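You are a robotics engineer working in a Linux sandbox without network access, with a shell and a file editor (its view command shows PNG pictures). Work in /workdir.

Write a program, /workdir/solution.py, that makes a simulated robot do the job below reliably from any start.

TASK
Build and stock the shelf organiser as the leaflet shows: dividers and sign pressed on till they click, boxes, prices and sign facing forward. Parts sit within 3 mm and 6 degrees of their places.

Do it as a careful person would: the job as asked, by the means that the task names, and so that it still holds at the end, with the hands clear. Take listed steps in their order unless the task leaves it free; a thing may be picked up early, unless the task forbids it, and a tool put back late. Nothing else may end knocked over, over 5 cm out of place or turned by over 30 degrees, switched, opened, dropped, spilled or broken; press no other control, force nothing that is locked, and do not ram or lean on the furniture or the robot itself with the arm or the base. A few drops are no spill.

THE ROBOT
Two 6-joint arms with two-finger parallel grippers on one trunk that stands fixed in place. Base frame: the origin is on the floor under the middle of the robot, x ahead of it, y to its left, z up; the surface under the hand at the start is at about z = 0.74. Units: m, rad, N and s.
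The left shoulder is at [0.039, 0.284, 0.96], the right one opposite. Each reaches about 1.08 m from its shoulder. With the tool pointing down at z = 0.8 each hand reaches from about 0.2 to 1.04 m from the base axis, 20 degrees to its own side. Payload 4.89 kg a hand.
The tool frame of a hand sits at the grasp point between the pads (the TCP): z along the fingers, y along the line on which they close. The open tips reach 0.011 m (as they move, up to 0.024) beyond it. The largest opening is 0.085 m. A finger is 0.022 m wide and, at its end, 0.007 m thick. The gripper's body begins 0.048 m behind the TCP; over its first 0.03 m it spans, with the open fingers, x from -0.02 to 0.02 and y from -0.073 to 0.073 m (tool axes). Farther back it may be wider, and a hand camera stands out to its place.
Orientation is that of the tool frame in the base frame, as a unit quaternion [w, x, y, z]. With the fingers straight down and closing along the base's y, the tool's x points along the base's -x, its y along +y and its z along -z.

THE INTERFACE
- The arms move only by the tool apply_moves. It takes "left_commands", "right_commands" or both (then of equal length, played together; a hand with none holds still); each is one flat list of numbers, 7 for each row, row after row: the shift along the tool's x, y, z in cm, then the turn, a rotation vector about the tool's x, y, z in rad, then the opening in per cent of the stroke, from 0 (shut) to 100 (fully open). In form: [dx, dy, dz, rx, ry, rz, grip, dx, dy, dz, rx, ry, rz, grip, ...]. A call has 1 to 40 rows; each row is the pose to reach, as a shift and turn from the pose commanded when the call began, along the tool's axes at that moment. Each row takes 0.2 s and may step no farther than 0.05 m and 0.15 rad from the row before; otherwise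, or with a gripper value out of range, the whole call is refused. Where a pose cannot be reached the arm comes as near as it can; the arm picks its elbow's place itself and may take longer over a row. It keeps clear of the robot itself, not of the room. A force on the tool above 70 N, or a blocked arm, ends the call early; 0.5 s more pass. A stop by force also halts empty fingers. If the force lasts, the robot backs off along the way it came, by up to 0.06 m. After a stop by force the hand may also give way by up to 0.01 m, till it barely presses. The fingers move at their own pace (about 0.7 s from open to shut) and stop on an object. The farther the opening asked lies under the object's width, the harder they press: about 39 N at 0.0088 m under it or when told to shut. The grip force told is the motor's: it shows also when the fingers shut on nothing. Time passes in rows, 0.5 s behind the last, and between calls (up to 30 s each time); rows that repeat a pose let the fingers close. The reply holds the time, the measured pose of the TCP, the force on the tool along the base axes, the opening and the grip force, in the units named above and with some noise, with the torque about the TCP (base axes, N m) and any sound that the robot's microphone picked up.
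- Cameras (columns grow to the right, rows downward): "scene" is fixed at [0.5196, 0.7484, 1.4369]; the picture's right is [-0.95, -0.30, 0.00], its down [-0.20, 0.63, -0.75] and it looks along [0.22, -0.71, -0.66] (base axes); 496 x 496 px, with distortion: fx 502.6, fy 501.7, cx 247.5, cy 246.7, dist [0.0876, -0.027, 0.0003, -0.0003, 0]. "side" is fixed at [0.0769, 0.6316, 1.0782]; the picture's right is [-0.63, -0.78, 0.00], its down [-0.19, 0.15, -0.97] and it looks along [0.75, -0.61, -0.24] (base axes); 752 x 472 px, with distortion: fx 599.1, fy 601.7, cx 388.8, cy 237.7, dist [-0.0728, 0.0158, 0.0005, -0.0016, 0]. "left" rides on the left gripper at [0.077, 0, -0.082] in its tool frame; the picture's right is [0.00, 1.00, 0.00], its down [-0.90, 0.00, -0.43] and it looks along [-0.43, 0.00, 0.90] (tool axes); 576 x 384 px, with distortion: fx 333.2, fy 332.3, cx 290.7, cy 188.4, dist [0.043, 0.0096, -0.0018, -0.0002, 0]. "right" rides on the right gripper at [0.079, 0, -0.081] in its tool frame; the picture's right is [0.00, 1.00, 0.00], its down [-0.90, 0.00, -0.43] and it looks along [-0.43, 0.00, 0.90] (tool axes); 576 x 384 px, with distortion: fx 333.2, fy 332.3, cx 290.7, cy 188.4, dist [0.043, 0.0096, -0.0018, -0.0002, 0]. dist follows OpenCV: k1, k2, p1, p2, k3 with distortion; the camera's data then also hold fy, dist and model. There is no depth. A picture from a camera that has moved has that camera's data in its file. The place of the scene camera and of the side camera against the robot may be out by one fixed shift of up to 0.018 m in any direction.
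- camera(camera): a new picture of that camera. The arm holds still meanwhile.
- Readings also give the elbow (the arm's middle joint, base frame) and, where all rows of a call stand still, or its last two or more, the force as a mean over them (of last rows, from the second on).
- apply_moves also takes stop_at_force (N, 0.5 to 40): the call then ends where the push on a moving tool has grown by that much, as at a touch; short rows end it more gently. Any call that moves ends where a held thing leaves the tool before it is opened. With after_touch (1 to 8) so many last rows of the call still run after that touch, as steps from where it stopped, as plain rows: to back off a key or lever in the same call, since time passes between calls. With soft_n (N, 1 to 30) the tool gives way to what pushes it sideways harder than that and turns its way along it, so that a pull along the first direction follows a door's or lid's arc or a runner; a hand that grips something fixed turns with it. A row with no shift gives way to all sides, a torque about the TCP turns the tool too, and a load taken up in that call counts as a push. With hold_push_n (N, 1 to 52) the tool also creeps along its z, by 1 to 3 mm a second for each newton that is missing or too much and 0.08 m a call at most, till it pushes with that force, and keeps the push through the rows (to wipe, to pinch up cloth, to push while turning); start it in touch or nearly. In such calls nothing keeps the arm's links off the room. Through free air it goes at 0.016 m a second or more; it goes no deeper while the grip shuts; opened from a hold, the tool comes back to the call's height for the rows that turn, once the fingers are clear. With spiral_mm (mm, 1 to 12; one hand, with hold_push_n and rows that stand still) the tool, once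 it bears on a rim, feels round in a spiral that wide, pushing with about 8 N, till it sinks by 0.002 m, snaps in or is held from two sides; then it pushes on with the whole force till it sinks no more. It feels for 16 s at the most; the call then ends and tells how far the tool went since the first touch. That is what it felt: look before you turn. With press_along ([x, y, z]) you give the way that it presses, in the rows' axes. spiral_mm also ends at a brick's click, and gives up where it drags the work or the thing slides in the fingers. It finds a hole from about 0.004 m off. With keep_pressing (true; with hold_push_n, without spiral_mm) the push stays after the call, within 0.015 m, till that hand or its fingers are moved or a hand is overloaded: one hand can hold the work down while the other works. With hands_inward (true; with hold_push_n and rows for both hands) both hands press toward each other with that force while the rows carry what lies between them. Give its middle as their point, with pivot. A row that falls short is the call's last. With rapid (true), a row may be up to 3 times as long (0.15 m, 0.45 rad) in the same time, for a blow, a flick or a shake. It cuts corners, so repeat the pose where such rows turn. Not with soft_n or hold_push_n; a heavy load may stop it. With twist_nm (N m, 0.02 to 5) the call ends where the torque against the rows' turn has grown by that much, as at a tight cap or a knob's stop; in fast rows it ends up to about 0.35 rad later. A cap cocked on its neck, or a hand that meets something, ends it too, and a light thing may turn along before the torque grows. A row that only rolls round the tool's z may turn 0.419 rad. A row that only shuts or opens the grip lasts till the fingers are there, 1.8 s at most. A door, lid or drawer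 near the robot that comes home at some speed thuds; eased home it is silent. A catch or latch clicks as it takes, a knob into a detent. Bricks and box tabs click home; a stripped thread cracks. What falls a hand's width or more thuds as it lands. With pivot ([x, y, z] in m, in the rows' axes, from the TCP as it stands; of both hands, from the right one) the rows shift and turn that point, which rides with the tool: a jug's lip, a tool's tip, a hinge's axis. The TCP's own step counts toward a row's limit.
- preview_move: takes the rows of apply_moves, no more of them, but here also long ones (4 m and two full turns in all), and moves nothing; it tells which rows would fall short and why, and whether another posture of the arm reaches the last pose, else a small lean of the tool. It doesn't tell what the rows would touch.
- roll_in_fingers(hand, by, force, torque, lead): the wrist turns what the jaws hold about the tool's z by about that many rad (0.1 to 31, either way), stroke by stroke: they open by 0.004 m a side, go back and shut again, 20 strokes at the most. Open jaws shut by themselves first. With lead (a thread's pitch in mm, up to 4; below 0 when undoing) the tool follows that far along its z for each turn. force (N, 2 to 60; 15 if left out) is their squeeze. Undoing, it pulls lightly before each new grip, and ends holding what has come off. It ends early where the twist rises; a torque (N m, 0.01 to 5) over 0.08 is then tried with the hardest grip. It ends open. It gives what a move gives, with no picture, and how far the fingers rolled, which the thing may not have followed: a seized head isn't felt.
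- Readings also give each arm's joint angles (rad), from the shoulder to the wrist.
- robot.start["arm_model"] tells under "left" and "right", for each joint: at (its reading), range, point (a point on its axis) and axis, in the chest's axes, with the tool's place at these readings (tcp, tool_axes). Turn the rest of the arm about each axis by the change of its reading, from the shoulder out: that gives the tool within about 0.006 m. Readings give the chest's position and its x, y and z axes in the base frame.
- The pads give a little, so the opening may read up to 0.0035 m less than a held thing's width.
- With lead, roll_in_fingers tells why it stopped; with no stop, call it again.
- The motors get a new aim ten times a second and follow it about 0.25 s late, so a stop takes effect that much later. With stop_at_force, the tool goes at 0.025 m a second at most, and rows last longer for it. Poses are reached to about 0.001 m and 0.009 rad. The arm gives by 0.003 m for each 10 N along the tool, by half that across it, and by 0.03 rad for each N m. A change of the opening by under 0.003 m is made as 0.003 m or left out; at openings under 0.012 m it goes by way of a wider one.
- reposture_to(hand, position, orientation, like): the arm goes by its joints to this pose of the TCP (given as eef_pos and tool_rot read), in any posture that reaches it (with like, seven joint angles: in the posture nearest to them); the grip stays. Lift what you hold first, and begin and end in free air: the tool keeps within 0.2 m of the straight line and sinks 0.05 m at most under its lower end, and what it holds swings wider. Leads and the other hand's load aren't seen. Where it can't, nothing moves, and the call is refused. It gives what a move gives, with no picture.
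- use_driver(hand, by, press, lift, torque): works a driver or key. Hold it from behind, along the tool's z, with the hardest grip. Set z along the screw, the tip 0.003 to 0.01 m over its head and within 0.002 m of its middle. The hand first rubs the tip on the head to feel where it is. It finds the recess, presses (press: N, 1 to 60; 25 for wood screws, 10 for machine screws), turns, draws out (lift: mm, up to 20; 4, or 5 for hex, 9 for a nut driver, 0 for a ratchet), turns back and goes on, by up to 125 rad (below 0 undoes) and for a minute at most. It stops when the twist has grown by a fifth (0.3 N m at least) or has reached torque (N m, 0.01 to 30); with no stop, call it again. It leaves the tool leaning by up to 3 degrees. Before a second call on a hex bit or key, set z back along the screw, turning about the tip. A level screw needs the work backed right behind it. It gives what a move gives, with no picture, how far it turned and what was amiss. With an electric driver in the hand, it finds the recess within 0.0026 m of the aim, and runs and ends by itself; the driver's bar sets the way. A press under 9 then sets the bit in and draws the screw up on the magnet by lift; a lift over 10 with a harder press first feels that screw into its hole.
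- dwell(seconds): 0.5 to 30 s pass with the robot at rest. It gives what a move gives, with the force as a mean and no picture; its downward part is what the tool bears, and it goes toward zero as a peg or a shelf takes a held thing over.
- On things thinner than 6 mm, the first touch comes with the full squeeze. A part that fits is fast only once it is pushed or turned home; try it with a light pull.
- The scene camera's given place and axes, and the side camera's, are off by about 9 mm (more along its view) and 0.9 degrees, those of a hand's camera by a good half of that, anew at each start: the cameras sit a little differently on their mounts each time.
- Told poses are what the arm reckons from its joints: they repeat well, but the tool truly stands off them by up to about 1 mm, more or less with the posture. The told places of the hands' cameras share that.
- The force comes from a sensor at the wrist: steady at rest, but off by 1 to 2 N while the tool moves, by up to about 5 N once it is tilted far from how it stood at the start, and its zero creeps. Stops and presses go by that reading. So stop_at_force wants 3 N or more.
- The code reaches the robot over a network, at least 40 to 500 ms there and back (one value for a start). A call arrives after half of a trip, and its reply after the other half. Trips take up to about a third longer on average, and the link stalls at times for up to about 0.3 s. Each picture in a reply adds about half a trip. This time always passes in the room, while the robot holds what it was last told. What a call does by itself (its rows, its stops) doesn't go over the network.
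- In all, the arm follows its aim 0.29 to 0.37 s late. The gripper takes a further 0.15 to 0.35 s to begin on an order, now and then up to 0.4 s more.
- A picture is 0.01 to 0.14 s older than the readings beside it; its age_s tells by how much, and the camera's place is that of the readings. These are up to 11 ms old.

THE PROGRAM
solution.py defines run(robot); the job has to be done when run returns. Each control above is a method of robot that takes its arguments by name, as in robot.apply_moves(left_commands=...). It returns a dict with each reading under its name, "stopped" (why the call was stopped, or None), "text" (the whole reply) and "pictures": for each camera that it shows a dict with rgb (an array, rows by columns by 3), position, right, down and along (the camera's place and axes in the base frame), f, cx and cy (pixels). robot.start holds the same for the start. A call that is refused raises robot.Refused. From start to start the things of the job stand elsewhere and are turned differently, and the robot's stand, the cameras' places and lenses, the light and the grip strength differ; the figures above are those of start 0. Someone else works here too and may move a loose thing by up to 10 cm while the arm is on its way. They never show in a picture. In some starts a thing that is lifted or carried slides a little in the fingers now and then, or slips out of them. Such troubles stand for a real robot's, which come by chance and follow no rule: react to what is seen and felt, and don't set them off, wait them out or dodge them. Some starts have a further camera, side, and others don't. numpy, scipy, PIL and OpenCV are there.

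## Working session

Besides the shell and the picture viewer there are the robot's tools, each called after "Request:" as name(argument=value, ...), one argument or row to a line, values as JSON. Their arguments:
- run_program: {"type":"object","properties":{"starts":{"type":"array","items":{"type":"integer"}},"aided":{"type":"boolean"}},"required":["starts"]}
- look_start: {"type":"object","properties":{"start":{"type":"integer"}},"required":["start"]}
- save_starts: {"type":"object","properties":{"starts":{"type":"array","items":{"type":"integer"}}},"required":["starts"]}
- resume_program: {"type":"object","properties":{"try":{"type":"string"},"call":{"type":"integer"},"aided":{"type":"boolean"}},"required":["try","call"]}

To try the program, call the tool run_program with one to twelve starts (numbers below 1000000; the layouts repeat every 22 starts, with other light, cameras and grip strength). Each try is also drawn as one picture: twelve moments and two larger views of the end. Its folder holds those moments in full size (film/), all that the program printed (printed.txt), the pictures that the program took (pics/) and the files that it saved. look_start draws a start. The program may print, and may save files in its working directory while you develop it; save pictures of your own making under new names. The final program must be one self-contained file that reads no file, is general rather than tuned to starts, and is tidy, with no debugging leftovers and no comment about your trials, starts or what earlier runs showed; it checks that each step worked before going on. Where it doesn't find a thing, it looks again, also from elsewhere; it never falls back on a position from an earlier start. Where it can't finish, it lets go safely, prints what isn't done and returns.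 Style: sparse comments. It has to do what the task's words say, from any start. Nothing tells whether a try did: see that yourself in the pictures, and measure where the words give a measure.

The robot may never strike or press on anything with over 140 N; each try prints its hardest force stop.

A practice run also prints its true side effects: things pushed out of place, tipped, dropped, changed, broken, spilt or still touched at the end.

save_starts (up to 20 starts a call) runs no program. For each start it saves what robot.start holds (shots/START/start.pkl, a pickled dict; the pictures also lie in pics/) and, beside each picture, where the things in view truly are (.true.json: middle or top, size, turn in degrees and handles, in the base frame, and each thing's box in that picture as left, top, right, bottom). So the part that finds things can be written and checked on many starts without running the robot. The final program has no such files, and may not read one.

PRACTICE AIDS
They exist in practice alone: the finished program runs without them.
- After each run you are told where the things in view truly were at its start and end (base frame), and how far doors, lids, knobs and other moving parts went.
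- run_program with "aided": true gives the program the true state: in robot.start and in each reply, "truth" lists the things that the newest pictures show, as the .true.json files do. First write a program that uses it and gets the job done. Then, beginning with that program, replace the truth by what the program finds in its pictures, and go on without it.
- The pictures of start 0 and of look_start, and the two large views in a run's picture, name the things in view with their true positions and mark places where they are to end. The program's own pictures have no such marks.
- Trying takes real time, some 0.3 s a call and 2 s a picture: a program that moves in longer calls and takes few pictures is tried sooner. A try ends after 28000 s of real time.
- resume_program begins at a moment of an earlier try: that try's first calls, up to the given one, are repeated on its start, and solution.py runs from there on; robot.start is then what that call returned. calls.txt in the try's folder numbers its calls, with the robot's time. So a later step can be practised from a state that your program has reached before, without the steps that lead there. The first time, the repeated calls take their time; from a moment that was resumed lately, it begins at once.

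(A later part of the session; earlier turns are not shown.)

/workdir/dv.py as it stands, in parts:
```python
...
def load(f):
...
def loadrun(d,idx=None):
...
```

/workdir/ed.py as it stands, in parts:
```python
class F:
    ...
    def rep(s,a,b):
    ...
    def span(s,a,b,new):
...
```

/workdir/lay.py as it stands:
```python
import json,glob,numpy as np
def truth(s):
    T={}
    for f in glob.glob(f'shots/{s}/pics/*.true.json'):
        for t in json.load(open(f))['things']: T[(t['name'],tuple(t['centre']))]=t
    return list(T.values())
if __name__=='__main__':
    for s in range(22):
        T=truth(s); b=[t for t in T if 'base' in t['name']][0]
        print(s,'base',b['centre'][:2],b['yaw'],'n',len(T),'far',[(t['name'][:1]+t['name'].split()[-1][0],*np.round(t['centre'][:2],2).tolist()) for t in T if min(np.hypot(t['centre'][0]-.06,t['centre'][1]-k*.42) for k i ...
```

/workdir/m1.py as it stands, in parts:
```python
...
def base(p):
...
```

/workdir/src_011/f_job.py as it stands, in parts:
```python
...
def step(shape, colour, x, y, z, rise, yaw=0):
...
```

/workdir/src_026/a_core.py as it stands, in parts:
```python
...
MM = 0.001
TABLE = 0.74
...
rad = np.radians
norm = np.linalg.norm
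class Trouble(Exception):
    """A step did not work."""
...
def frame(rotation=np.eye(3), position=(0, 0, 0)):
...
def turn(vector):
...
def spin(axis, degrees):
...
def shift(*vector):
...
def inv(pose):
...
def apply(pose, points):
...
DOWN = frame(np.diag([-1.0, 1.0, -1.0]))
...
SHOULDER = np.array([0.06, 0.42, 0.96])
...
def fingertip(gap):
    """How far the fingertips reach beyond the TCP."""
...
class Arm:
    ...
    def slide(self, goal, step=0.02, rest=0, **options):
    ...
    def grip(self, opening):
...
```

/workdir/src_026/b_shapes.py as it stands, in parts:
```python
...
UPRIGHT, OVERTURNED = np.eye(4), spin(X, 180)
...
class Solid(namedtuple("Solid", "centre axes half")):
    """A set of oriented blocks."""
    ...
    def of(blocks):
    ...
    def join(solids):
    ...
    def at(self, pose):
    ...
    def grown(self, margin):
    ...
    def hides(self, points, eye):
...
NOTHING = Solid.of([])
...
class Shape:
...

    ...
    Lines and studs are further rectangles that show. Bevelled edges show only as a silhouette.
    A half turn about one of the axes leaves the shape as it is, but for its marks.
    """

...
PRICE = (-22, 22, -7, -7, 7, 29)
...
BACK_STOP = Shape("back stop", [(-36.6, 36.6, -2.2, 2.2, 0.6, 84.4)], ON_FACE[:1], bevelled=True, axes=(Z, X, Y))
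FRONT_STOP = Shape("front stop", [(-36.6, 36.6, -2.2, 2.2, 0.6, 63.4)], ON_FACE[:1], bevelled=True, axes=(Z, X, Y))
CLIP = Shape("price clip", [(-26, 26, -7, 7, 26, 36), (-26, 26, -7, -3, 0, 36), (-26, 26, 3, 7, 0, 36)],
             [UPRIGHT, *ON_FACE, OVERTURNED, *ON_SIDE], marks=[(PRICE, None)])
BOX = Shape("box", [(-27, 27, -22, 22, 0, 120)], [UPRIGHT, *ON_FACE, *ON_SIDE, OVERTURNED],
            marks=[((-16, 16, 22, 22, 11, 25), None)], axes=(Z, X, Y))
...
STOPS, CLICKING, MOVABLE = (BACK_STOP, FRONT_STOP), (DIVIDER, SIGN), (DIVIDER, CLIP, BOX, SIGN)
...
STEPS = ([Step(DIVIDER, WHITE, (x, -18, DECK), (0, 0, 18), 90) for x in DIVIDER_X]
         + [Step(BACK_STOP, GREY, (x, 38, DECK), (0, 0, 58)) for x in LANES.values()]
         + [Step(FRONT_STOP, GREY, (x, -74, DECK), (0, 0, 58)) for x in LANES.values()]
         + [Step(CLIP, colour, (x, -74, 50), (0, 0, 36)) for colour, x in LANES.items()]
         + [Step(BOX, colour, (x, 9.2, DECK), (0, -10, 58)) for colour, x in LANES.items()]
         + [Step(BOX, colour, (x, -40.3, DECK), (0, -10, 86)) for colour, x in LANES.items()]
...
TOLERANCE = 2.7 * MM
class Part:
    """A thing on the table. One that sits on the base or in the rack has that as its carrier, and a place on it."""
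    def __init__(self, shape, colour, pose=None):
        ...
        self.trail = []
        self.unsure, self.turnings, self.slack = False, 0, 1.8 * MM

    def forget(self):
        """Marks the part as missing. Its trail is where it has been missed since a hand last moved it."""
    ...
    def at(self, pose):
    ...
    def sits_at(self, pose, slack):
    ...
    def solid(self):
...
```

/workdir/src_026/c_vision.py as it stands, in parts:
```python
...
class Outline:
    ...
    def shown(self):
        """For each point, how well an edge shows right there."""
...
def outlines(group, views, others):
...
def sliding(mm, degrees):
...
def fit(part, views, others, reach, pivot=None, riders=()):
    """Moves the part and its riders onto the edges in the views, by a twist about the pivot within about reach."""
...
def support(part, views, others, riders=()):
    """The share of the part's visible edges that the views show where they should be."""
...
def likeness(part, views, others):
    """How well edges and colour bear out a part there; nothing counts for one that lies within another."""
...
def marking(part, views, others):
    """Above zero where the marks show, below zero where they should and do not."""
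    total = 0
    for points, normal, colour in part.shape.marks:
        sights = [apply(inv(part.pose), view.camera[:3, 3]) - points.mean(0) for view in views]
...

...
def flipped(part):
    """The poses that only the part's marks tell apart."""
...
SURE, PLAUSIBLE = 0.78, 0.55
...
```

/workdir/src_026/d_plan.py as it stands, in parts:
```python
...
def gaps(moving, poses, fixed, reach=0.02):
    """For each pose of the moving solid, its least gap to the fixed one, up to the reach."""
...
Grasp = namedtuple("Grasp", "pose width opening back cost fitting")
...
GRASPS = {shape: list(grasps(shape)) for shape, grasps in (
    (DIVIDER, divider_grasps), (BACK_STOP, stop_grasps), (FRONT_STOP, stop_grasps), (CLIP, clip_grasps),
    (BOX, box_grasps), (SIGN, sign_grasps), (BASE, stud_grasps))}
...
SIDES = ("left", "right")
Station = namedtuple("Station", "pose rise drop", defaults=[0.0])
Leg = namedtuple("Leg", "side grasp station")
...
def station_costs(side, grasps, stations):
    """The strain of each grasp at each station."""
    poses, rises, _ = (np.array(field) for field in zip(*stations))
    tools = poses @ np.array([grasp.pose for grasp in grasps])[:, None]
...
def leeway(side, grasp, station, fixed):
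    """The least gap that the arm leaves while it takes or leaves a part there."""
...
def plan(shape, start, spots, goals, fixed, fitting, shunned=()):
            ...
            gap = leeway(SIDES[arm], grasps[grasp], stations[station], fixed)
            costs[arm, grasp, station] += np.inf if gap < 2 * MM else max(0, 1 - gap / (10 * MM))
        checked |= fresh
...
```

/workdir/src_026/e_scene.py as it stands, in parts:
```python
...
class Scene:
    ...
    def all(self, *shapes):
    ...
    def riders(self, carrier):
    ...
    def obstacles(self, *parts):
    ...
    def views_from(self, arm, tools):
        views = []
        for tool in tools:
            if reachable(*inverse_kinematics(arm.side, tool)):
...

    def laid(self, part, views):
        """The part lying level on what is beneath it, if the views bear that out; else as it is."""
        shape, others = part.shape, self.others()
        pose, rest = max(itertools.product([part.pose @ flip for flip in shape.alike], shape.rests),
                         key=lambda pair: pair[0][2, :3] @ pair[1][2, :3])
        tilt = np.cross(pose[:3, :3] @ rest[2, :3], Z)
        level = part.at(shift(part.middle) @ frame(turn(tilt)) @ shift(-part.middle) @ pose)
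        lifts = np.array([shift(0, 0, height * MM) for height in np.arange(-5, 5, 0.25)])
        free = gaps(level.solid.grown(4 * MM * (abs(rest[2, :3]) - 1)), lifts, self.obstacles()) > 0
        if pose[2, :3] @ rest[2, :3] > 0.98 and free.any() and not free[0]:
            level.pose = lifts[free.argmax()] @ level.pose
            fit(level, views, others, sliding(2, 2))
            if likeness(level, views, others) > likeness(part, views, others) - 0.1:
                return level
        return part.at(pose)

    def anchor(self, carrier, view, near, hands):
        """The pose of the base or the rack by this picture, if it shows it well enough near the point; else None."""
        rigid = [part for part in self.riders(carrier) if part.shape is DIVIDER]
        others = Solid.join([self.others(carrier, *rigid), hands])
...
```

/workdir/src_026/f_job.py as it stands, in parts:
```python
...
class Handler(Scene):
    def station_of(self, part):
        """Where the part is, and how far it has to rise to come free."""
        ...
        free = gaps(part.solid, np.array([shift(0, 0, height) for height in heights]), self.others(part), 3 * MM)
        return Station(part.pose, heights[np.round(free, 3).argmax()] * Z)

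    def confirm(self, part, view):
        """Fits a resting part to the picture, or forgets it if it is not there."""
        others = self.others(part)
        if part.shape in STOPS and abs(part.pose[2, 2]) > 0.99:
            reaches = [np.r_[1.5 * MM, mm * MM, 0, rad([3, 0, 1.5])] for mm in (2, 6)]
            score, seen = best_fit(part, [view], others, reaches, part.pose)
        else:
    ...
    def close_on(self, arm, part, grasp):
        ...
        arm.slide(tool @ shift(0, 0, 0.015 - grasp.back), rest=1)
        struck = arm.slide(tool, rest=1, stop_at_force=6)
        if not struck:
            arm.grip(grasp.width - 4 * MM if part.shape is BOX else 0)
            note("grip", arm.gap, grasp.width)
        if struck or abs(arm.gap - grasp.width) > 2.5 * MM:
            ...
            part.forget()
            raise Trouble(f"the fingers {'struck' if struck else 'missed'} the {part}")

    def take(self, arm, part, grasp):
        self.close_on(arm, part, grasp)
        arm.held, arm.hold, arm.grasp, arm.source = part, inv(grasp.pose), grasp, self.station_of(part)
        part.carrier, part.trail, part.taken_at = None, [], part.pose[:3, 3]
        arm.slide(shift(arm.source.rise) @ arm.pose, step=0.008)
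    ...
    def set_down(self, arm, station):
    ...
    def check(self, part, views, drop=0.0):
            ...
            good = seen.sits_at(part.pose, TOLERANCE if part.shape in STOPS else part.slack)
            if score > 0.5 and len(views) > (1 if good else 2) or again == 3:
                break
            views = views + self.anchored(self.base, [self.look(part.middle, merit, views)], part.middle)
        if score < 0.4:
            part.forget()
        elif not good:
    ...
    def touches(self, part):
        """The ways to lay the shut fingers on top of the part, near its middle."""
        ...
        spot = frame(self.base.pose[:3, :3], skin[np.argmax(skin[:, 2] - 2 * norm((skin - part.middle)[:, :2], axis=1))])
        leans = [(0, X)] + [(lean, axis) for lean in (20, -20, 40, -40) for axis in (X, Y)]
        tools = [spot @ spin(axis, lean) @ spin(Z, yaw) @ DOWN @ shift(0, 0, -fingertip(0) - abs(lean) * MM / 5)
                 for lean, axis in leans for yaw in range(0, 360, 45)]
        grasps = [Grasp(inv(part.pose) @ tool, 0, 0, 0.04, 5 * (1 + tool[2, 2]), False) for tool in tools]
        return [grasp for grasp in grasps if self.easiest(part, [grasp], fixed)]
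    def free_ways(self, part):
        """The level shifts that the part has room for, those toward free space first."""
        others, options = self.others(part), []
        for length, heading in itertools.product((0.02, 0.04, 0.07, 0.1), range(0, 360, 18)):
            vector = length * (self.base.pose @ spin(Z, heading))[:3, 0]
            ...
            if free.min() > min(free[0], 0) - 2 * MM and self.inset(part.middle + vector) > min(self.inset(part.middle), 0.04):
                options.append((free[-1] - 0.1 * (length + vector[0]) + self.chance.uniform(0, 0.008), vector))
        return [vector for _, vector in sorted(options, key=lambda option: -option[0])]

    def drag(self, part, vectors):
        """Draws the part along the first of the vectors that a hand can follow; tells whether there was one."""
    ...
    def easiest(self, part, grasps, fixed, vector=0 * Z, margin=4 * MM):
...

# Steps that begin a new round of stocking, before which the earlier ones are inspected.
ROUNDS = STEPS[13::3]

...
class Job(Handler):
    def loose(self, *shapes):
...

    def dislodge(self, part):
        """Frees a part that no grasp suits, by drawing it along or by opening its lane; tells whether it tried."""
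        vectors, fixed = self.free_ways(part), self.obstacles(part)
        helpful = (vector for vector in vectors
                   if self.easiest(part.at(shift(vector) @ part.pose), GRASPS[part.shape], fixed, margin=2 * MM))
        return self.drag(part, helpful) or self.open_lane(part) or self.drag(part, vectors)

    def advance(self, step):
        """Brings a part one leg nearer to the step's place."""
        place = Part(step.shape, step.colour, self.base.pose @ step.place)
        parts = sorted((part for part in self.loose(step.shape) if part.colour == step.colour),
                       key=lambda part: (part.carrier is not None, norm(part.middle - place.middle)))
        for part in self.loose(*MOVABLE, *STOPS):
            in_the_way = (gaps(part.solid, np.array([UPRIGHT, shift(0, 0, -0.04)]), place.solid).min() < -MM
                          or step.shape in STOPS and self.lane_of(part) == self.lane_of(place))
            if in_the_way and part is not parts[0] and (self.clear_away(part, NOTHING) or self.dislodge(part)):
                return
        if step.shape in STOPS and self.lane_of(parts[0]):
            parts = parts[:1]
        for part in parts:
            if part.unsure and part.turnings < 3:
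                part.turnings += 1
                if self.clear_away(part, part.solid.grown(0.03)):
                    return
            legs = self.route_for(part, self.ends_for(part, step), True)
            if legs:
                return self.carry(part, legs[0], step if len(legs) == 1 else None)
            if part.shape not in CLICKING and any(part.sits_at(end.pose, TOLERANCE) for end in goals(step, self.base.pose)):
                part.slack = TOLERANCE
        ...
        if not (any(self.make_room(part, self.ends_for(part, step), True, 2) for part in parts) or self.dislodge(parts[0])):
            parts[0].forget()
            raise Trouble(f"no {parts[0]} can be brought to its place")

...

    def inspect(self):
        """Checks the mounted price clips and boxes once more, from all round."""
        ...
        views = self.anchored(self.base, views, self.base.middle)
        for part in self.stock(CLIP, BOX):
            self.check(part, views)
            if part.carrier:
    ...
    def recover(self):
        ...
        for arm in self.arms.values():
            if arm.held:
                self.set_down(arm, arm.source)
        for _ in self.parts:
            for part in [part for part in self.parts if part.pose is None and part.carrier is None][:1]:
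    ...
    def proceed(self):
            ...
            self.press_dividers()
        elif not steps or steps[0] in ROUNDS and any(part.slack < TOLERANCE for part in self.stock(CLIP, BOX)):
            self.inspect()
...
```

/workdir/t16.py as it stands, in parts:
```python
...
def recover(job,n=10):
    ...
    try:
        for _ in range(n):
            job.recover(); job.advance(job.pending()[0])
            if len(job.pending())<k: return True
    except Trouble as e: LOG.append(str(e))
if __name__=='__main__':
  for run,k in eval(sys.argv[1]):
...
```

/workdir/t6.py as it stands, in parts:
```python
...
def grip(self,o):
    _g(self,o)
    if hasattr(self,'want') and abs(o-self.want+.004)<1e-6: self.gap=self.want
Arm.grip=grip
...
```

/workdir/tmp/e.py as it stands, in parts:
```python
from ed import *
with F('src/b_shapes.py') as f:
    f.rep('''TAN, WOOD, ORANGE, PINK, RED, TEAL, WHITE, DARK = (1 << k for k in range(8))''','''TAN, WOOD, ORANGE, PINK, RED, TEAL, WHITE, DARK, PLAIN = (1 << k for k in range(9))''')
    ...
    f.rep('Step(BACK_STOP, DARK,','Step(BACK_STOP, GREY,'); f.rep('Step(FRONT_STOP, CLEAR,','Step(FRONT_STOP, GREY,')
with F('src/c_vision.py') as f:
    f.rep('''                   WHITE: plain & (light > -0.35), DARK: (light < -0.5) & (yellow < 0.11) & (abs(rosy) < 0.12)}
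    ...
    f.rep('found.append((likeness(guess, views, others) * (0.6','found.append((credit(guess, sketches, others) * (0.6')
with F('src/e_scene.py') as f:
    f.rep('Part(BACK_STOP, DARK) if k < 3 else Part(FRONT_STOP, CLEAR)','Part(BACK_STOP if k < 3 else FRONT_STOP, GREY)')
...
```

```bash
cd /workdir && cat dv.py | head -40; cat t22.py | head -40
```

```text
import glob,pickle,time,sys,types
for f in sorted(glob.glob('src/[a-y]_*.py')): exec(compile(open(f).read(),f,'exec'))
def note(*a): pass
CLEAR=GREY; _pi=Part.__init__
def pi(s,shape,colour,pose=None): _pi(s,shape,GREY if shape in STOPS and colour==WHITE|DARK else colour,pose)
Part.__init__=pi
from mont import mont
from lay import truth
def load(f):
    arms={s:types.SimpleNamespace(side=s,mount=np.eye(4),tint=None) for s in('left','right')}; out=[]
    for v in pickle.load(open(f,'rb')):
        a=arms[v['side']]; a.pose=v['tool']; a.gap=v['gap']; p=dict(v['pic']); p['rgb']=cv2.imdecode(p['png'],1)
        w=View(a,p); w.tag=v['tag']; out.append(w)
    return arms,out
def draw(v,parts,sc=1.5,others=None):
    im=cv2.resize(np.uint8(v.image.clip(0,255)[...,::-1]),None,fx=sc,fy=sc,interpolation=cv2.INTER_CUBIC)
    for p in parts:
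        o=Outline(p,v,solid_of(parts) if others is None else others)
        for u in o.pixels: cv2.circle(im,tuple(np.round((u+.5)*sc-.5).astype(int)),1 if sc>2 else 0,(0,255,0),-1)
    return im
PAL={TAN:(120,170,200),WOOD:(20,80,130),ORANGE:(0,140,255),PINK:(200,130,255),RED:(0,0,255),TEAL:(160,160,0),WHITE:(255,255,255),DARK:(60,0,0)}
def classes(v):
    im=np.full(v.image.shape,110,np.uint8)
    for k,c in PAL.items(): im[v.colours&k>0]=c
    im[v.uncovered(Solid.of([]))==0]//=2
    return im
def yaw(T): return np.degrees(np.arctan2(T[1,0],T[0,0]))
def desc(T,shape): return f"{apply(T,shape.centre).round(4)} yaw {yaw(T):.1f} up {T[2,:3].round(2)}"
SH={s.name:s for s in(BASE,DIVIDER,BACK_STOP,FRONT_STOP,CLIP,BOX,SIGN,RACK,LEAFLET)}
def scene(s):
    arms,V=load(f'runs/009_start{s}/views.pkl'); cal,P,tb=pickle.load(open(f'tmp/parts{s}.pkl','rb'))
    for k,a in arms.items(): a.mount,a.tint=cal[k]
    return arms,V,[Part(SH[n],c,p) for n,c,p in P],Solid(*tb)
def loadrun(d,idx=None):
    raw=pickle.load(open(f'runs/{d}/views.pkl','rb')); out={}
    for k in (range(len(raw)) if idx is None else idx):
        v=raw[k]; st=v['state']; m,t=raw[-1]['state']['arms'][v['side']][:2]
        if st['arms'][v['side']][1] is not None and k>30: m=st['arms'][v['side']][0]
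        a=types.SimpleNamespace(side=v['side'],mount=m,tint=t,pose=v['tool'],gap=v['gap']); p=dict(v['pic']); p['rgb']=cv2.imdecode(p['png'],1)
        w=View(a,p); w.parts=[]
"""evaluate locate on the dataset: python3 t22.py tag [filter] [half]"""
from t20 import *
def chosen(flt):
    seen={}
    for i,c in enumerate(C):
        if not re.search(flt,c['name']) or 'rack' in c['name'] or 'base' in c['name'] or c['run']=='014_start18' and i>8: continue
        T=lost_truth(c); key=(c['run'],c['name'],str([np.round(t['centre'],2) for t in T]))
        if not T and 'stop' not in c['name'] and not('box' in c['name'] or 'clip' in c['name']): key=(c['run'],c['name'],str(c['mid'].round(2)))
        seen[key]=seen.get(key,0)+1
        if seen[key]<=(4 if 'stop' in c['name'] else 1): yield i,c,T
import re
if __name__=='__main__':
    out={}; half=int(sys.argv[3]) if len(sys.argv)>3 else None
    for n,(i,c,T) in enumerate(chosen(sys.argv[2])):
        if half is not None and n%2!=half: continue
        try: job,part,V=case(i)
        except StopIteration: continue
        cams=np.array([v.camera for v in V[-3:]]); A=[np.eye(3)-np.outer(k[:3,2],k[:3,2]) for k in cams]; target=np.linalg.solve(sum(A),sum(a@k[:3,3] for a,k in zip(A,cams)))
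        t0=time.time(); s,g=job.locate(part,V,target)
        ref=[t['centre'] for t in T] if T or 'stop' in c['name'] else [c['mid']]
        e=min([norm(g.middle-r) for r in ref]+[9]) if g else 9; d=min([norm(target-r) for r in ref]+[9])
        out[i]=(c['name'],s,e,d,time.time()-t0,c['score'],min([norm(c['mid']-r) for r in ref]+[9]))
    pickle.dump(out,open(f'tmp/ev_{sys.argv[1]}{half}.pkl','wb'))
```

```bash
cd /workdir && export OMP_NUM_THREADS=1; cat > e_.py <<'E'
from ed import *
with F('src/b_shapes.py') as f:
    f.rep("marks=[(PRICE, None)])","marks=[(PRICE, None)], axes=(Z, X, Y))")
    f.rep("A half turn about one of the axes leaves the shape as it is, but for its marks.","A half turn about one of the axes leaves the shape as it is, but for its marks and slots.")
with F('src/c_vision.py') as f:
    f.rep('''    """Above zero where the marks show, below zero where they should and do not."""
    total = 0
''','''    """Above zero where the marks and the edges show, below zero where they should and do not."""
    total = sum((outline.shown() - 0.5).sum() for outline in outlines([part], views, others)) * (part.shape is CLIP)
''')
with F('src/e_scene.py') as f:
    f.span('    def laid(self, part, views):','    def anchor(self','''    def laid(self, part, views):
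        """The part lying level on what is beneath it, or else touching the table, if the views bear that out."""
        shape, others = part.shape, self.others()
        pose, rest = max(itertools.product([part.pose @ flip for flip in shape.alike], shape.rests),
                         key=lambda pair: pair[0][2, :3] @ pair[1][2, :3])
        tilt = np.cross(pose[:3, :3] @ rest[2, :3], Z)
        level = shift(part.middle) @ frame(turn(tilt)) @ shift(-part.middle) @ pose
        lifts = np.array([shift(0, 0, height * MM) for height in np.arange(-5, 5, 0.25)])
        free = gaps(shape.solid.grown(4 * MM * (abs(rest[2, :3]) - 1)).at(level), lifts, self.obstacles()) > 0
        sag = TABLE - apply(pose, shape.vertices)[:, 2].min()
        for guess, plausible in ((part.at(lifts[free.argmax()] @ level), norm(tilt) < 0.2 and free.any() and not free[0]),
                                 (part.at(shift(0, 0, sag) @ pose), abs(sag) < 5 * MM)):
            if plausible:
                fit(guess, views, others, sliding(2, 2))
                if likeness(guess, views, others) > likeness(part, views, others) - 0.1:
                    return guess
        return part.at(pose)

''')
E
python3 e_.py; sed -n 40,60p dv.py; cat t20.py | head -30; cat ed.py
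```

```text
        w=View(a,p); w.parts=[]
        for n,c,pose,place in st['parts']:
            q=Part(SH[n],c,pose); q.place=place
            if pose is not None: w.parts.append(q)
        w.table=Solid(*st['table']); w.fits=[(f[0],Part(SH[f[1]],f[2],f[3]),f[4]) for f in v.get('fits',[])]; w.tolds=[f[-1] for f in v.get('fits',[])]; w.n=k; out[k]=w
    return out
def rest_of(w,part,ref):
    c=[q for q in w.parts if q.shape is part.shape and q.colour==part.colour]
    me=min(c,key=lambda q:norm(q.middle-part.at(ref).middle)) if c else None
    return [q for q in w.parts if q is not me]
def delta(pose, ref, axes):
    R = axes[:3, :3]
    return f"{(R.T @ (pose[:3,3]-ref[:3,3]) / MM).round(1)}{np.degrees(R.T @ rotvec(pose[:3,:3] @ ref[:3,:3].T)).round(1)}"
np.set_printoptions(suppress=True, precision=4, linewidth=200)
from t19 import *
def case(i):
    c=C[i]; job,arm=at_view(c['run'],c['ks'][-1]); V=list(loadrun(c['run'],c['ks']).values())
    part=next(p for p in job.parts if p.pose is None and str(p)==c['name']); return job,part,V
def found_pose(i):
    c=C[i]; return [f for f in raw(c['run'])[c['ks'][-1]]['fits'] if f[0]=='found'][0][3]
if __name__=='__main__':
  for i,j in((339,347),(340,347),(348,355),(349,355),(336,338),(301,302),(302,302),(308,309),(309,309),(186,188)):
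    job,part,V=case(i); g=part.at(found_pose(j)); o=job.others()
    fit(g,V,o,np.r_[[3*MM]*3,rad([3,3,3])]); known=[p for p in job.parts if p.pose is not None]; S=[Sketch(v,known) for v in V]
    pts,ways=apply(g.pose,g.shape.edges),g.shape.ways@g.pose[:3,:3].T
    P(i,g.middle.round(3),f'sup {support(g,V,o):.2f} hue {hue(g,V,o):.2f}',[f'{support(g,[v],o):.2f}/{s.backing(pts,ways).mean():.2f}' for v,s in zip(V,S)])
class F:
    def __init__(s,p): s.p='/workdir/'+p; s.t=open(s.p).read()
    def rep(s,a,b):
        assert s.t.count(a)==1,(s.t.count(a),a); s.t=s.t.replace(a,b); return s
    def span(s,a,b,new):
        i=s.t.index(a); j=len(s.t) if b is None else s.t.index(b,i+1); s.t=s.t[:i]+new+s.t[j:]; return s
    def __enter__(s): return s
    def __exit__(s,e,*a):
        if e is None: open(s.p,'w').write(s.t)
```

```bash
cd /workdir && export OMP_NUM_THREADS=1; cat > t29.py <<'E'
"""found events: t29.py 'glob' name -> iterator"""
from t15 import *
import re,functools
@functools.lru_cache(1)
def rawv(run): return pickle.load(open(f'runs/{run}/views.pkl','rb'))
def events(pat,name,tag='found'):
    for f in sorted(glob.glob(f'runs/{pat}/log.txt')):
        run=f.split('/')[1]
        if not os.path.exists(f'runs/{run}/views.pkl'): continue
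        for l in open(f):
            if f'] {tag} ' in l and name in l:
                ks=[int(k) for k in re.findall(r' v(\d+)',l)]
                if ks: yield run,ks,l
def setup(run,ks,name):
    job,arm=at_view(run,ks[-1]); V=list(loadrun(run,ks).values()); f=[f for f in rawv(run)[ks[-1]]['fits'] if f[0]=='found' and name in f[1]][-1]
    part=next(p for p in job.parts if p.pose is None and p.shape.name==f[1] and (p.colour==f[2] or 'stop' in f[1])); return job,part,V,f[3]
def truth_near(run,k,part):
    T=[t for j in range(k-2,k+1) for t in rawv(run)[j].get('truth',[]) if part.shape.name in t['name']]
    return min(T,key=lambda t:norm(np.array(t['centre'])-part.middle)) if T else None
if __name__=='__main__':
  for run,ks,l in events('0[12]*','price clip'):
    if float(l.split()[-1])<.7 or run<'013': continue
    try: job,part,V,pose=setup(run,ks,'price clip')
    except Exception as e: continue
    o=job.others(); part.pose=pose; part.trail=[pose]; t=truth_near(run,ks[-1],part)
    e=[sum((q.shown()-.5).sum() for q in outlines([r],V,o)) for r in flipped(part)]; m=[marking(r,V,o) for r in flipped(part)]
    P(run,ks[-1],len(ks),pose[2,:3].round(1),t and t['tilt'],'edges',np.round(np.array(e)-max(e)).astype(int),'all',np.round(np.array(m)-max(m)).astype(int))
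E
timeout 550 python3 -u t29.py
```

```text
013_start15 110 3 [-0.  0.  1.] 0 edges [   0    0 -174 -174] all [ -61    0 -174 -236]
013_start17 37 3 [-0.  -0.1  1. ] 0 edges [  0   0 -34 -34] all [-31   0 -34 -64]
013_start17 43 3 [-0.  0.  1.] 0 edges [   0    0 -145 -145] all [ -38    0 -145 -183]
015_start18 55 3 [ 1.  0. -0.] 90 edges [  0   0 -73 -73] all [   0  -31 -104  -75]
015_start18 58 3 [-0. -1. -0.] 90 edges [  0   0 -43 -43] all [   0 -177 -220  -44]
015_start18 70 3 [-0.  1. -0.] 90 edges [  0   0 -54 -54] all [-166    0  -55 -220]
015_start18 82 3 [-0.  1.  0.] 90 edges [ 0  0 -1 -1] all [   0 -121 -122   -1]
016_start0 204 3 [-0. -0.  1.] 0 edges [   0    0 -122 -122] all [   0  -37 -159 -125]
016_start0 207 3 [-0. -0.  1.] 0 edges [   0    0 -103 -103] all [   0  -38 -141 -104]
016_start0 210 3 [-0. -0.  1.] 0 edges [   0    0 -100 -100] all [   0  -38 -137 -102]
016_start0 213 3 [-0. -0.  1.] 0 edges [   0    0 -106 -106] all [   0  -40 -145 -109]
016_start0 216 3 [-0. -0.  1.] 0 edges [   0    0 -114 -114] all [   0  -40 -154 -117]
016_start0 219 3 [-0. -0.  1.] 0 edges [   0    0 -104 -104] all [   0  -34 -138 -107]
016_start0 222 3 [-0. -0.  1.] 0 edges [   0    0 -121 -121] all [   0  -39 -160 -121]
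016_start0 225 3 [-0. -0.  1.] 0 edges [   0    0 -124 -124] all [   0  -37 -161 -128]
016_start0 228 3 [-0. -0.  1.] 0 edges [   0    0 -105 -105] all [   0  -40 -145 -107]
016_start0 231 3 [-0.  0.  1.] 0 edges [   0    0 -101 -101] all [   0  -34 -135 -100]
016_start0 234 3 [-0. -0.  1.] 0 edges [  0   0 -96 -96] all [   0  -40 -136  -98]
016_start0 237 3 [-0. -0.  1.] 0 edges [   0    0 -100 -100] all [   0  -30 -130 -103]
016_start0 240 3 [-0. -0.  1.] 0 edges [   0    0 -112 -112] all [   0  -36 -148 -115]
016_start1 117 3 [-0.  0.  1.] 0 edges [   0    0 -136 -136] all [ -44    0 -136 -180]
016_start1 124 3 [-0.  0.  1.] 0 edges [   0    0 -146 -146] all [ -60    0 -146 -206]
016_start1 128 3 [-0.  0.  1.] 0 edges [   0    0 -143 -143] all [ -63    0 -143 -206]
018_start1 3 3 [-0.  0.  1.] 0 edges [   0    0 -106 -106] all [   0  -30 -135 -108]
020_start30 179 3 [0. 1. 0.] 90 edges [  0   0 -63 -63] all [-160    0  -64 -224]
020_start30 191 3 [ 0.  1. -0.] 90 edges [  0   0 -19 -19] all [   0 -117 -136  -19]
026_start33 149 3 [-0. -0.  1.] 0 edges [   0    0 -160 -160] all [   0  -37 -197 -165]
026_start33 152 6 [-0. -0.  1.] 0 edges [   0    0 -307 -307] all [   0 -183 -490 -312]
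026_start33 161 3 [-0. -1.  0.] 90 edges [  0   0 -38 -38] all [   0 -154 -192  -37]
026_start33 164 6 [-0. -1.  0.] 90 edges [  0   0 -67 -67] all [   0 -306 -373  -66]
026_start33 170 3 [-0. -1.  0.] 90 edges [  0   0 -38 -38] all [   0 -175 -213  -38]
026_start33 173 3 [-0. -1.  0.] 90 edges [-14 -14   0   0] all [ -14 -170 -157    0]
026_start33 185 3 [ 0.  1. -0.] 90 edges [-41 -41   0   0] all [-206  -43    0 -165]
026_start35 200 3 [ 0. -1. -0.] 90 edges [  0   0 -50 -50] all [-125    0  -50 -175]
026_start35 239 3 [-0. -0.  1.] 0 edges [   0    0 -133 -133] all [ -43    0 -133 -176]
026_start35 248 3 [ 0.  1. -0.] 90 edges [ 0  0 -3 -3] all [   0 -125 -128   -3]
026_start35 254 3 [ 0.  1. -0.] 90 edges [ 0  0 -1 -1] all [-182    0   -1 -183]
026_start35 260 3 [-0.2  0.2 -1. ] 167 edges [  0   0 -46 -46] all [ -70    0  -48 -116]
026_start35 269 3 [0. 1. 0.] 90 edges [  0   0 -42 -42] all [-178    0  -42 -220]
026_start35 281 3 [ 0. -0.  1.] 0 edges [   0    0 -138 -138] all [   0  -55 -194 -142]
026_start36 78 3 [ 0. -0.  1.] 0 edges [   0    0 -156 -156] all [   0  -63 -219 -157]
```

```bash
cd /workdir && export OMP_NUM_THREADS=1; cat > t30.py <<'E'
from t29 import *
n=0
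for run,ks,l in events('026_start3[456]',' stop'):
    if float(l.split()[-1])<.7: continue
    job,part,V,pose=setup(run,ks,'stop'); g=part.at(pose); t=truth_near(run,ks[-1],g)
    if abs(pose[2,1])>.999 or not t or abs(pose[2,2])>.99: continue
    n+=1
    if run.endswith('34') and n%3: continue
    h=job.laid(g,V); o=job.others()
    P(run[-2:],ks[-1],pose[2,:3].round(2),t['tilt'],'before',((g.middle-t['centre'])*1e3).round(1),f'{likeness(g,V,o):.2f}','after',((h.middle-t['centre'])*1e3).round(1),f'{likeness(h,V,o):.2f}','sag',round((apply(pose,g.shape.vertices)[:,2].min()-TABLE)*1e3,1))
E
timeout 550 python3 -u t30.py
```

```text
34 63 [0.59 0.53 0.61] 52 before [ 0.  -0.1  0.6] 0.75 after [ 0.  -0.1  0.6] 0.75 sag 25.2
34 84 [-0.17  0.98 -0.05] 94 before [0.7 1.  2.6] 0.81 after [1.1 0.9 1.4] 0.83 sag 1.2
34 96 [-0.16  0.99 -0.03] 94 before [0.6 1.3 2. ] 0.83 after [1.2 1.3 0.2] 0.79 sag 1.8
35 133 [-0.03  1.    0.08] 90 before [-2.5  0.4  1.6] 0.86 after [-2.5  0.4  1.6] 0.86 sag 8.9
35 197 [0.05 1.   0.05] 90 before [-0.7 -1.7  1.7] 0.89 after [-1.7 -1.5  3.6] 0.81 sag -1.9
36 75 [-0.14  0.99 -0.05] 93 before [ 0.8 -0.2  2.7] 0.88 after [ 0.8 -0.2  2.7] 0.88 sag 2.1
36 87 [-0.78  0.62 -0.01] 90 before [ 0.2 -1.1  1.6] 0.87 after [ 0.8 -0.8 -0.4] 0.81 sag 2.0
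36 94 [-0.18  0.98 -0.04] 92 before [ 0.5 -1.3  2.5] 0.92 after [ 0.9 -1.1  0.2] 0.85 sag 2.3
36 98 [-0.23  0.97 -0.09] 94 before [-0.3 -1.8  2.6] 0.90 after [-0.2 -1.8  2.3] 0.88 sag 0.3
36 102 [-0.16  0.97 -0.18] 96 before [-0.3 -0.5  1.2] 0.84 after [-0.3 -0.5  1.4] 0.81 sag -0.2
36 109 [-0.11  0.99 -0.06] 97 before [2.4 0.3 1.4] 0.88 after [2.4 0.3 1.4] 0.88 sag 5.6
36 113 [-0.14  0.98 -0.16] 97 before [-0.3 -1.5  1.6] 0.85 after [-0.4 -1.7  0.9] 0.88 sag 0.7
36 140 [-0.33  0.94  0.04] 88 before [ 0.6 -0.6  1.4] 0.84 after [ 1.2 -0.5 -0.1] 0.80 sag 1.5
```

```bash
cd /workdir && export OMP_NUM_THREADS=1; cat > e_.py <<'E'
from ed import *
with F('src/e_scene.py') as f:
    f.rep("abs(sag) < 5 * MM)):","-5 * MM < sag < 0)):")
    f.rep("likeness(part, views, others) - 0.1:\n                    return guess","likeness(part, views, others) - 0.12:\n                    return guess")
with F('src/b_shapes.py') as f:
    f.rep("self.unsure, self.turnings, self.slack = False, 0, 1.8 * MM","self.unsure = self.elusive = False\n        self.turnings, self.slack = 0, 1.8 * MM")
with F('src/f_job.py') as f:
    f.rep("arm.grip(grasp.width - 4 * MM if part.shape is BOX else 0)","part.elusive = True\n            arm.grip(grasp.width - (4 if part.shape is BOX else 14.5) * MM)")
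    f.rep("""            raise Trouble(f"the fingers {'struck' if struck else 'missed'} the {part}")
""","""            raise Trouble(f"the fingers {'struck' if struck else 'missed'} the {part}")
        part.elusive = False
""")
    f.rep("""        struck = arm.slide(tool, rest=1, stop_at_force=6)
        if not struck:
            part.elusive = True
""","""        part.elusive = True
        struck = arm.slide(tool, rest=1, stop_at_force=6)
        if not struck:
""")
    f.span("        leans = [(0, X)] +","        grasps = [Grasp(inv(part.pose) @ tool","""        leans = [(0, 0), *itertools.product((20, 40), range(0, 360, 45))]
        tools = [spot @ spin(spin(Z, heading)[:3, 0], lean) @ spin(Z, yaw) @ DOWN @ shift(0, 0, -fingertip(0) - lean * MM / 5)
                 for lean, heading in leans for yaw in range(0, 360, 45)]
""")
    f.rep('''"""The level shifts that the part has room for, those toward free space first."""''','''"""The level shifts that the part has room for, those toward free space and easy reach first."""''')
    f.rep("itertools.product((0.02, 0.04, 0.07, 0.1), range(0, 360, 18))","itertools.product((0.02, 0.04, 0.07, 0.1, 0.15), range(0, 360, 18))")
    f.rep("""                options.append((free[-1] - 0.1 * (length + vector[0]) + self.chance.uniform(0, 0.008), vector))
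""","""                remote = max(norm((abs(part.middle + vector) - SHOULDER)[:2]), 0.85)
                options.append((free[-1] - 0.1 * (length + vector[0]) - remote + self.chance.uniform(0, 0.008), vector))
""")
    f.rep("ROUNDS = STEPS[13::3]","ROUNDS = STEPS[10::3]")
    f.rep("# Steps that begin a new round of stocking, before which the earlier ones are inspected.","# Steps before which the parts that are not clicked on are inspected.")
    f.span("    def dislodge(self, part):","        if step.shape in STOPS and self.lane_of(parts[0]):",'''    def dislodge(self, part):
        """Frees a part that no grasp suits, by drawing it along or by making way for that; tells whether it tried."""
        vectors, fixed = self.free_ways(part), self.obstacles(part)
        helpful = (vector for vector in vectors
                   if self.easiest(part.at(shift(vector) @ part.pose), GRASPS[part.shape], fixed, margin=2 * MM))
        around = Solid.of([(-200, 200) * 3]).at(shift(part.middle))
        neighbours = [other for other in self.loose(*MOVABLE) if 0 < norm(other.middle - part.middle) < 0.19]
        return (self.drag(part, helpful) or self.open_lane(part)
                or any(self.clear_away(other, around, 0) for other in neighbours) or self.drag(part, vectors))

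    def bars(self, part, place):
        """Tells whether a loose part keeps another from its place."""
        return (gaps(part.solid, np.array([UPRIGHT, shift(0, 0, -0.04)]), place.solid).min() < MM
                or place.shape in STOPS and self.lane_of(part) == self.lane_of(place))

    def advance(self, step):
        """Brings a part one leg nearer to the step's place."""
        place = Part(step.shape, step.colour, self.base.pose @ step.place)
        parts = sorted((part for part in self.loose(step.shape) if part.colour == step.colour),
                       key=lambda part: (part.carrier is not None, norm(part.middle - place.middle)))
        for part in self.loose(*MOVABLE, *STOPS):
            if part.elusive and part.shape in STOPS and part.carrier is None:
                part.elusive = False
                if abs(part.pose[2, 1]) > 0.9 and self.drag(part, self.free_ways(part)):
                    return
            if part is not parts[0] and self.bars(part, place) and (self.clear_away(part, NOTHING) or self.dislodge(part)):
                return
''')
    f.rep("        if step.shape in STOPS and self.lane_of(parts[0]):\n","        if self.bars(parts[0], place) or step.shape in STOPS and parts[0].carrier is None:\n")
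    f.span("    def inspect(self):","        views = []\n        for _ in range(4):",'''    def exposed(self):
        """The mounted parts that may have come loose; a price clip vouches for the stop beneath it."""
        clipped = [self.lane_of(clip) for clip in self.stock(CLIP)]
        return self.stock(BACK_STOP, CLIP, BOX) + [stop for stop in self.stock(FRONT_STOP) if self.lane_of(stop) not in clipped]

    def inspect(self):
        """Checks the mounted parts once more, from all round."""
''')
    f.rep("        for part in self.stock(CLIP, BOX):\n            self.check","        for part in self.exposed():\n            self.check")
    f.rep("for part in self.stock(CLIP, BOX)):","for part in self.exposed()):")
    f.rep("""            if arm.held:
                self.set_down(arm, arm.source)
        for _ in self.parts:""","""            if part := arm.held:
                self.set_down(arm, arm.source)
                part.forget()
        for _ in self.parts:""")
E
python3 e_.py; cat > t31.py <<'E'
"""back stops at the recorded inspection rounds"""
from t29 import *
for f in sorted(glob.glob('runs/01[69]_*/log.txt')+glob.glob('runs/026_start35/log.txt')):
    run=f.split('/')[1]; sets=[]
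    for _,ks,l in events(run,'pink price clip','done'):
        if len(ks)>=3 and ks[-1]-ks[0]<5 and ks not in sets: sets.append(ks)
    out=[]
    for ks in sets[-4:]:
        job,arm=at_view(run,ks[-1]); D=loadrun(run,ks); V=list(D.values())
        for v in V: v.told=v.tolds[-1]
        row=f'[{len(job.riders(job.base))}]'
        for p in job.stock(BACK_STOP):
            o=job.others(p); s=p.at(p.pose); fit(s,V,o,np.r_[4*MM,4*MM,4*MM,0,0,rad(3)])
            row+=f" {support(s,V,o):.2f}/{sum(map(len,outlines([s],V,o)))}{'' if s.sits_at(p.pose,TOLERANCE) else '!'}"
        out.append(row)
    P(run,' '.join(out))
E
timeout 550 python3 -u t31.py
```

```text
016_start0 [20] 0.88/176 0.82/146 0.80/157
016_start1 [20] 0.78/98! 0.89/123 0.77/105
016_start19 [20] 0.74/167! 0.70/151 0.72/148!
016_start20 [20] 0.72/177 0.54/219! 0.52/245!
016_start21 [20] 0.91/193 0.76/178! 0.87/186
016_start3 [20] 0.80/178 0.82/164! 0.69/178!
019_start23 [13] 0.88/446 0.84/439 0.82/422 [16] 0.83/221 0.75/147 0.81/201 [19] 0.77/231 0.74/148 0.81/203 [20] 0.87/178 0.80/173 0.76/139
019_start26 [13] 0.88/413 0.81/438 0.80/412 [16] 0.81/163 0.76/176 0.79/177 [19] 0.84/161 0.90/154 0.79/174 [20] 0.82/134 0.83/124 0.73/171
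019_start27 [13] 0.76/454 0.79/447 0.81/453 [16] 0.84/258 0.77/275 0.71/263 [19] 0.85/250 0.81/275 0.77/289 [20] 0.75/130 0.56/143! 0.66/167
019_start28 [13] 0.81/435 0.83/431 0.80/439 [16] 0.87/275 0.71/243 0.85/281 [19] 0.84/276 0.76/231 0.86/279 [20] 0.86/270 0.70/213 0.89/259
026_start35 [16] 0.82/191 0.90/289 0.51/219 [19] 0.85/190 0.87/289 0.49/217 [20] 0.89/229 0.88/153 0.44/156! [20] 0.73/217 0.88/240 0.60/162!
```

```bash
cd /workdir && export OMP_NUM_THREADS=1; cat > e_.py <<'E'
from ed import *
with F('src/f_job.py') as f:
    f.span("    def exposed(self):","    def inspect(self):",'''    def exposed(self):
        """The mounted parts that are not clicked on; boxes and price clips cover the stops."""
        return (self.stock(BOX) or self.stock(BACK_STOP)) + (self.stock(CLIP) or self.stock(FRONT_STOP))

''')
E
python3 e_.py; sed -i "s#glob.glob('runs/01\[69\]_\*/log.txt')+##; s/sets\[-4:\]/sets[:3]/; s/{sum(map(len,outlines(\[s\],V,o)))}/{hue(s,V,o):.2f}/" t31.py; timeout 550 python3 -u t31.py; timeout 400 python3 -u t16.py "[('026_start34',165),('026_start34',75),('026_start36',190),('026_start36',102),('026_start35',133)]" | cut -c1-330
```

```text
026_start35 [13] 0.74/0.99 0.82/0.99 0.45/1.00! [16] 0.82/0.95 0.90/0.87 0.51/0.75 [19] 0.85/0.95 0.87/0.86 0.49/0.74
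026_start34 back stop None 7 ['bo:r30', 'bo:r0', 'drag[-29. -27.]', 'find', 'si:r45', 'drag[-49. -87.]', 'find', 'ba:r0', 'the fingers missed the back stop']
026_start34 back stop None 6 ['bo:r30', 'bo:r0', 'drag[-20. -98.]', 'find', 'ba:r45', 'the fingers missed the back stop']
026_start36 back stop None 4 ['bo:r30', 'drag[-69.  13.]', 'find', 'ba:r15', 'the fingers missed the back stop']
026_start36 back stop None 5 ['bo:r0', 'ba:l15', 'the fingers missed the back stop']
026_start35 back stop None 7 ['drag[ -1. -40.]', 'find', 'bo:r0', 'ba:r15', 'the fingers missed the back stop']
```

```bash
cd /workdir && export OMP_NUM_THREADS=1; cat > e_.py <<'E'
from ed import *
with F('src/f_job.py') as f:
    f.rep("""        others = self.others(part)

        def merit(eye):
            return (1 - others.hides(apply(part.pose, part.shape.edges[::7])""","""        others, least = self.others(part), PLAUSIBLE if part.shape is BACK_STOP else 0.4

        def merit(eye):
            return (1 - others.hides(apply(part.pose, part.shape.edges[::7])""")
    f.rep("if score > 0.5 and len(views)","if score > least + 0.1 and len(views)")
    f.rep("        if score < 0.4:\n            part.forget()","        if score < least:\n            part.forget()")
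with F('t6.py') as f:
    f.rep("abs(o-self.want+.004)<1e-6","1e-6<o<self.want")
E
python3 e_.py; timeout 500 python3 -u t16.py "[('026_start34',165),('026_start34',75),('026_start36',190),('026_start36',102),('026_start35',133)]" | cut -c1-330
```

```text
026_start34 back stop True 8 ['bo:r30', 'bo:r0', 'drag[-29. -27.]', 'find', 'si:r45', 'drag[-49. -87.]', 'find', 'ba:r0', 'ba:l45']
026_start34 back stop True 6 ['bo:r30', 'bo:r0', 'drag[-20. -98.]', 'find', 'ba:r45']
026_start36 back stop True 4 ['bo:r30', 'drag[-69.  13.]', 'find', 'ba:r15', 'ba:r60']
026_start36 back stop None 8 ['bo:r0', 'ba:l15', 'no back stop can be brought to its place']
026_start35 back stop True 8 ['drag[ -1. -40.]', 'find', 'bo:r0', 'ba:r15', 'ba:r60']
```

```bash
cd /workdir && export OMP_NUM_THREADS=1; cat > t32.py <<'E'
from t16 import *
job,part=lost_state('026_start36',102); P(recover(job),LOG)
for p in job.all(BACK_STOP):
    if p.pose is None: p.pose=p.trail[-1]; q=p
    P(apply(inv(job.base.pose),p.middle).round(3),(job.base.pose[:3,:3].T@p.pose[:3,:3]).round(2).tolist(),p.carrier)
P(len(job.touches(q)),len(job.free_ways(q)),job.lane_of(q),job.station_of(q).rise)
st=job.station_of(q); fx=job.obstacles(q)
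r=[(round(leeway(s,g,st,fx)*1e3,1),s,round(g.width*1e3),(-g.pose[:3,2]).round(1).tolist()) for s in SIDES for g,c in zip(GRASPS[q.shape],station_costs(s,GRASPS[q.shape],[st])[:,0]) if np.isfinite(c)]
P(sorted(r)[-5:])
E
timeout 200 python3 -u t32.py; python3 sv.py 026_start36 '[85,86,87]' 3 0.8
```

```text
None ['bo:r0', 'ba:l15', 'no back stop can be brought to its place']
[-0.083 -0.164  0.002] [[1.0, -0.0, 0.09], [0.09, 0.0, -1.0], [0.0, 1.0, 0.0]] None
[-0.085  0.038  0.054] [[1.0, -0.0, 0.0], [-0.0, 1.0, 0.0], [0.0, 0.0, 1.0]] base
[ 0.007 -0.097  0.033] [[-0.22, -0.3, -0.93], [-0.58, -0.72, 0.37], [-0.78, 0.62, -0.01]] None
92 0 None [0.   0.   0.04]
[(np.float64(-1.3), 'right', 5, [-0.9, -0.0, 0.5]), (np.float64(1.5), 'left', 5, [-1.0, -0.0, -0.0]), (np.float64(1.5), 'right', 5, [-1.0, -0.0, -0.0]), (np.float64(1.5), 'right', 5, [-1.0, -0.0, -0.0]), (np.float64(2.0), 'right', 5, [-1.0, -0.0, 0.3])]
```

View /workdir/tmp/a.png

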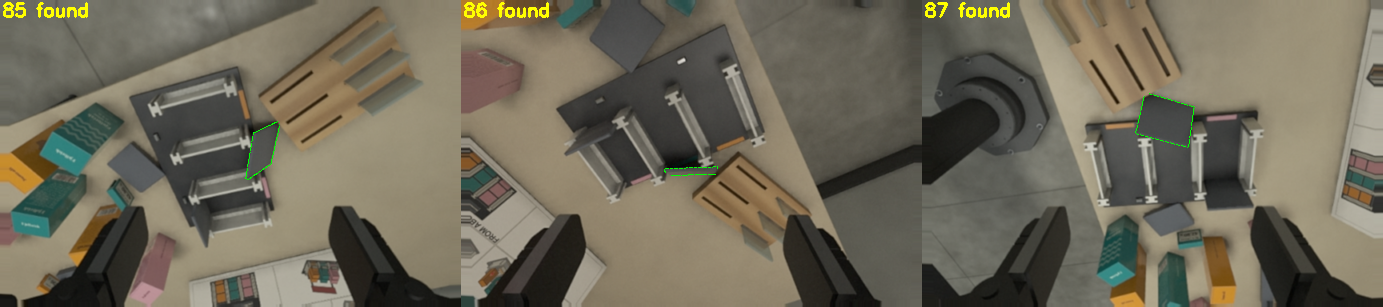

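```bash
cd /workdir && export OMP_NUM_THREADS=1; cat > e_.py <<'E'
from ed import *
with F('src/d_plan.py') as f:
    f.rep('Station = namedtuple("Station", "pose rise drop", defaults=[0.0])','Station = namedtuple("Station", "pose rise drop margin", defaults=[0.0, 2 * MM])')
    f.rep("poses, rises, _ = (np.array","poses, rises, *_ = (np.array")
    f.rep("np.inf if gap < 2 * MM else","np.inf if gap < stations[station].margin else")
with F('src/b_shapes.py') as f:
    f.rep("self.turnings, self.slack = 0, 1.8 * MM","self.turnings, self.slack, self.margin = 0, 1.8 * MM, 2 * MM")
with F('src/f_job.py') as f:
    f.rep("heights[np.round(free, 3).argmax()] * Z)","heights[np.round(free, 3).argmax()] * Z, margin=part.margin)")
    f.rep("""            parts[0].forget()
""","""            parts[0].margin = max(parts[0].margin - 1.5 * MM, -3 * MM)
            parts[0].forget()
""")
    f.rep("part.carrier, part.trail, part.taken_at = None, [], part.pose[:3, 3]","part.carrier, part.trail, part.taken_at, part.margin = None, [], part.pose[:3, 3], 2 * MM")
with F('t16.py') as f:
    f.span("    try:\n        for _ in range(n):","if __name__","""    for _ in range(n):
        try: job.recover(); job.advance(job.pending()[0])
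        except Trouble as e: LOG.append(str(e)[:12])
        if len(job.pending())<k: return True
""")
E
python3 e_.py; timeout 500 python3 -u t16.py "[('026_start36',102)]" | cut -c1-330; (timeout 900 python3 -u t25.py 019_start27 5 16 > tmp/t25a.txt 2>&1 &); timeout 500 python3 -u t25.py 019_start26 9 16 | cut -c1-130; cat tmp/t25a.txt | cut -c1-130
```

```text
026_start36 back stop True 15 ['bo:r0', 'ba:l15', 'no back stop', 'find', 'no back stop', 'find', 'no back stop', 'find', 'ba:r60']
0 0 -22 89 True 13 fr:l0 drag[-134.   67.] bo:l0 fr:l60 fr:l0
0 0 -7 91 True 16 fr:l0 drag[-134.   67.] bo:l0 fr:l0 fr:l60 fr:l15
0 -84 -30 90 True 18 fr:l0 ba:l15 fr:l15 ba:l15 fr:l0 fr:l60 fr:l45
0 86 -47 90 True 5 bo:l0 fr:l0 fr:l60
0 -85 -19 91 True 19 fr:l0 ba:l15 fr:l15 ba:l15 fr:l0 fr:l60 fr:l45
0 85 -14 90 True 22 ba:l0 fr:l15 ba:l0 bo:l0 fr:r15 fr:l60
0 -85 -14 91 True 21 fr:l0 ba:l15 fr:l15 ba:l15 fr:l0 fr:l60 fr:l45
0 85 -17 91 True 22 ba:l0 fr:l15 ba:l0 bo:l0 fr:r15 fr:l60
0 84 -20 91 True 20 ba:l0 fr:l15 ba:l0 bo:l0 fr:r15 fr:l60
0 85 -62 89 True 5 bo:l0 fr:l0 fr:l60
0 84 -57 90 True 5 bo:l0 fr:l0 fr:l60
0 -85 -11 89 True 19 fr:l0 ba:l15 fr:l15 ba:l15 fr:l0 fr:l60 fr:l45
0 0 -6 89 True 18 fr:l0 drag[-134.   67.] bo:l0 fr:l0 fr:l60 fr:l0
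0 -85 -18 89 True 18 fr:l0 ba:l15 fr:l15 ba:l15 fr:l0 fr:l60 fr:l45
0 -84 -28 90 True 19 fr:l0 ba:l15 fr:l15 ba:l15 fr:l0 fr:l60 fr:l45
0 -85 -32 90 True 11 fr:l0 drag[-18.   9.] fr:l0 fr:l60 fr:l45
```

```bash
cd /workdir && pkill -f t25.py; export OMP_NUM_THREADS=1; timeout 300 python3 -u t6.py '[3]' | cut -c1-300; python3 build.py && rm -rf src_026 && cp -r src src_027
```

```text
3 cpu 25 sim 1128 D2.1/5 di:l60 di:l60 di:l0 di:l60 di:l0 di:l0 di:l15 di:l60 di:l0 ba:l0 ba:l15 ba:l30 fr:l0 fr:l0 fr:l0 pr:r15 pr:r30 pr:l0 pr:r0 bo:l15 bo:r30 bo:r15 bo:l0 bo:r15 bo:r0 si:r40 si:l30
```

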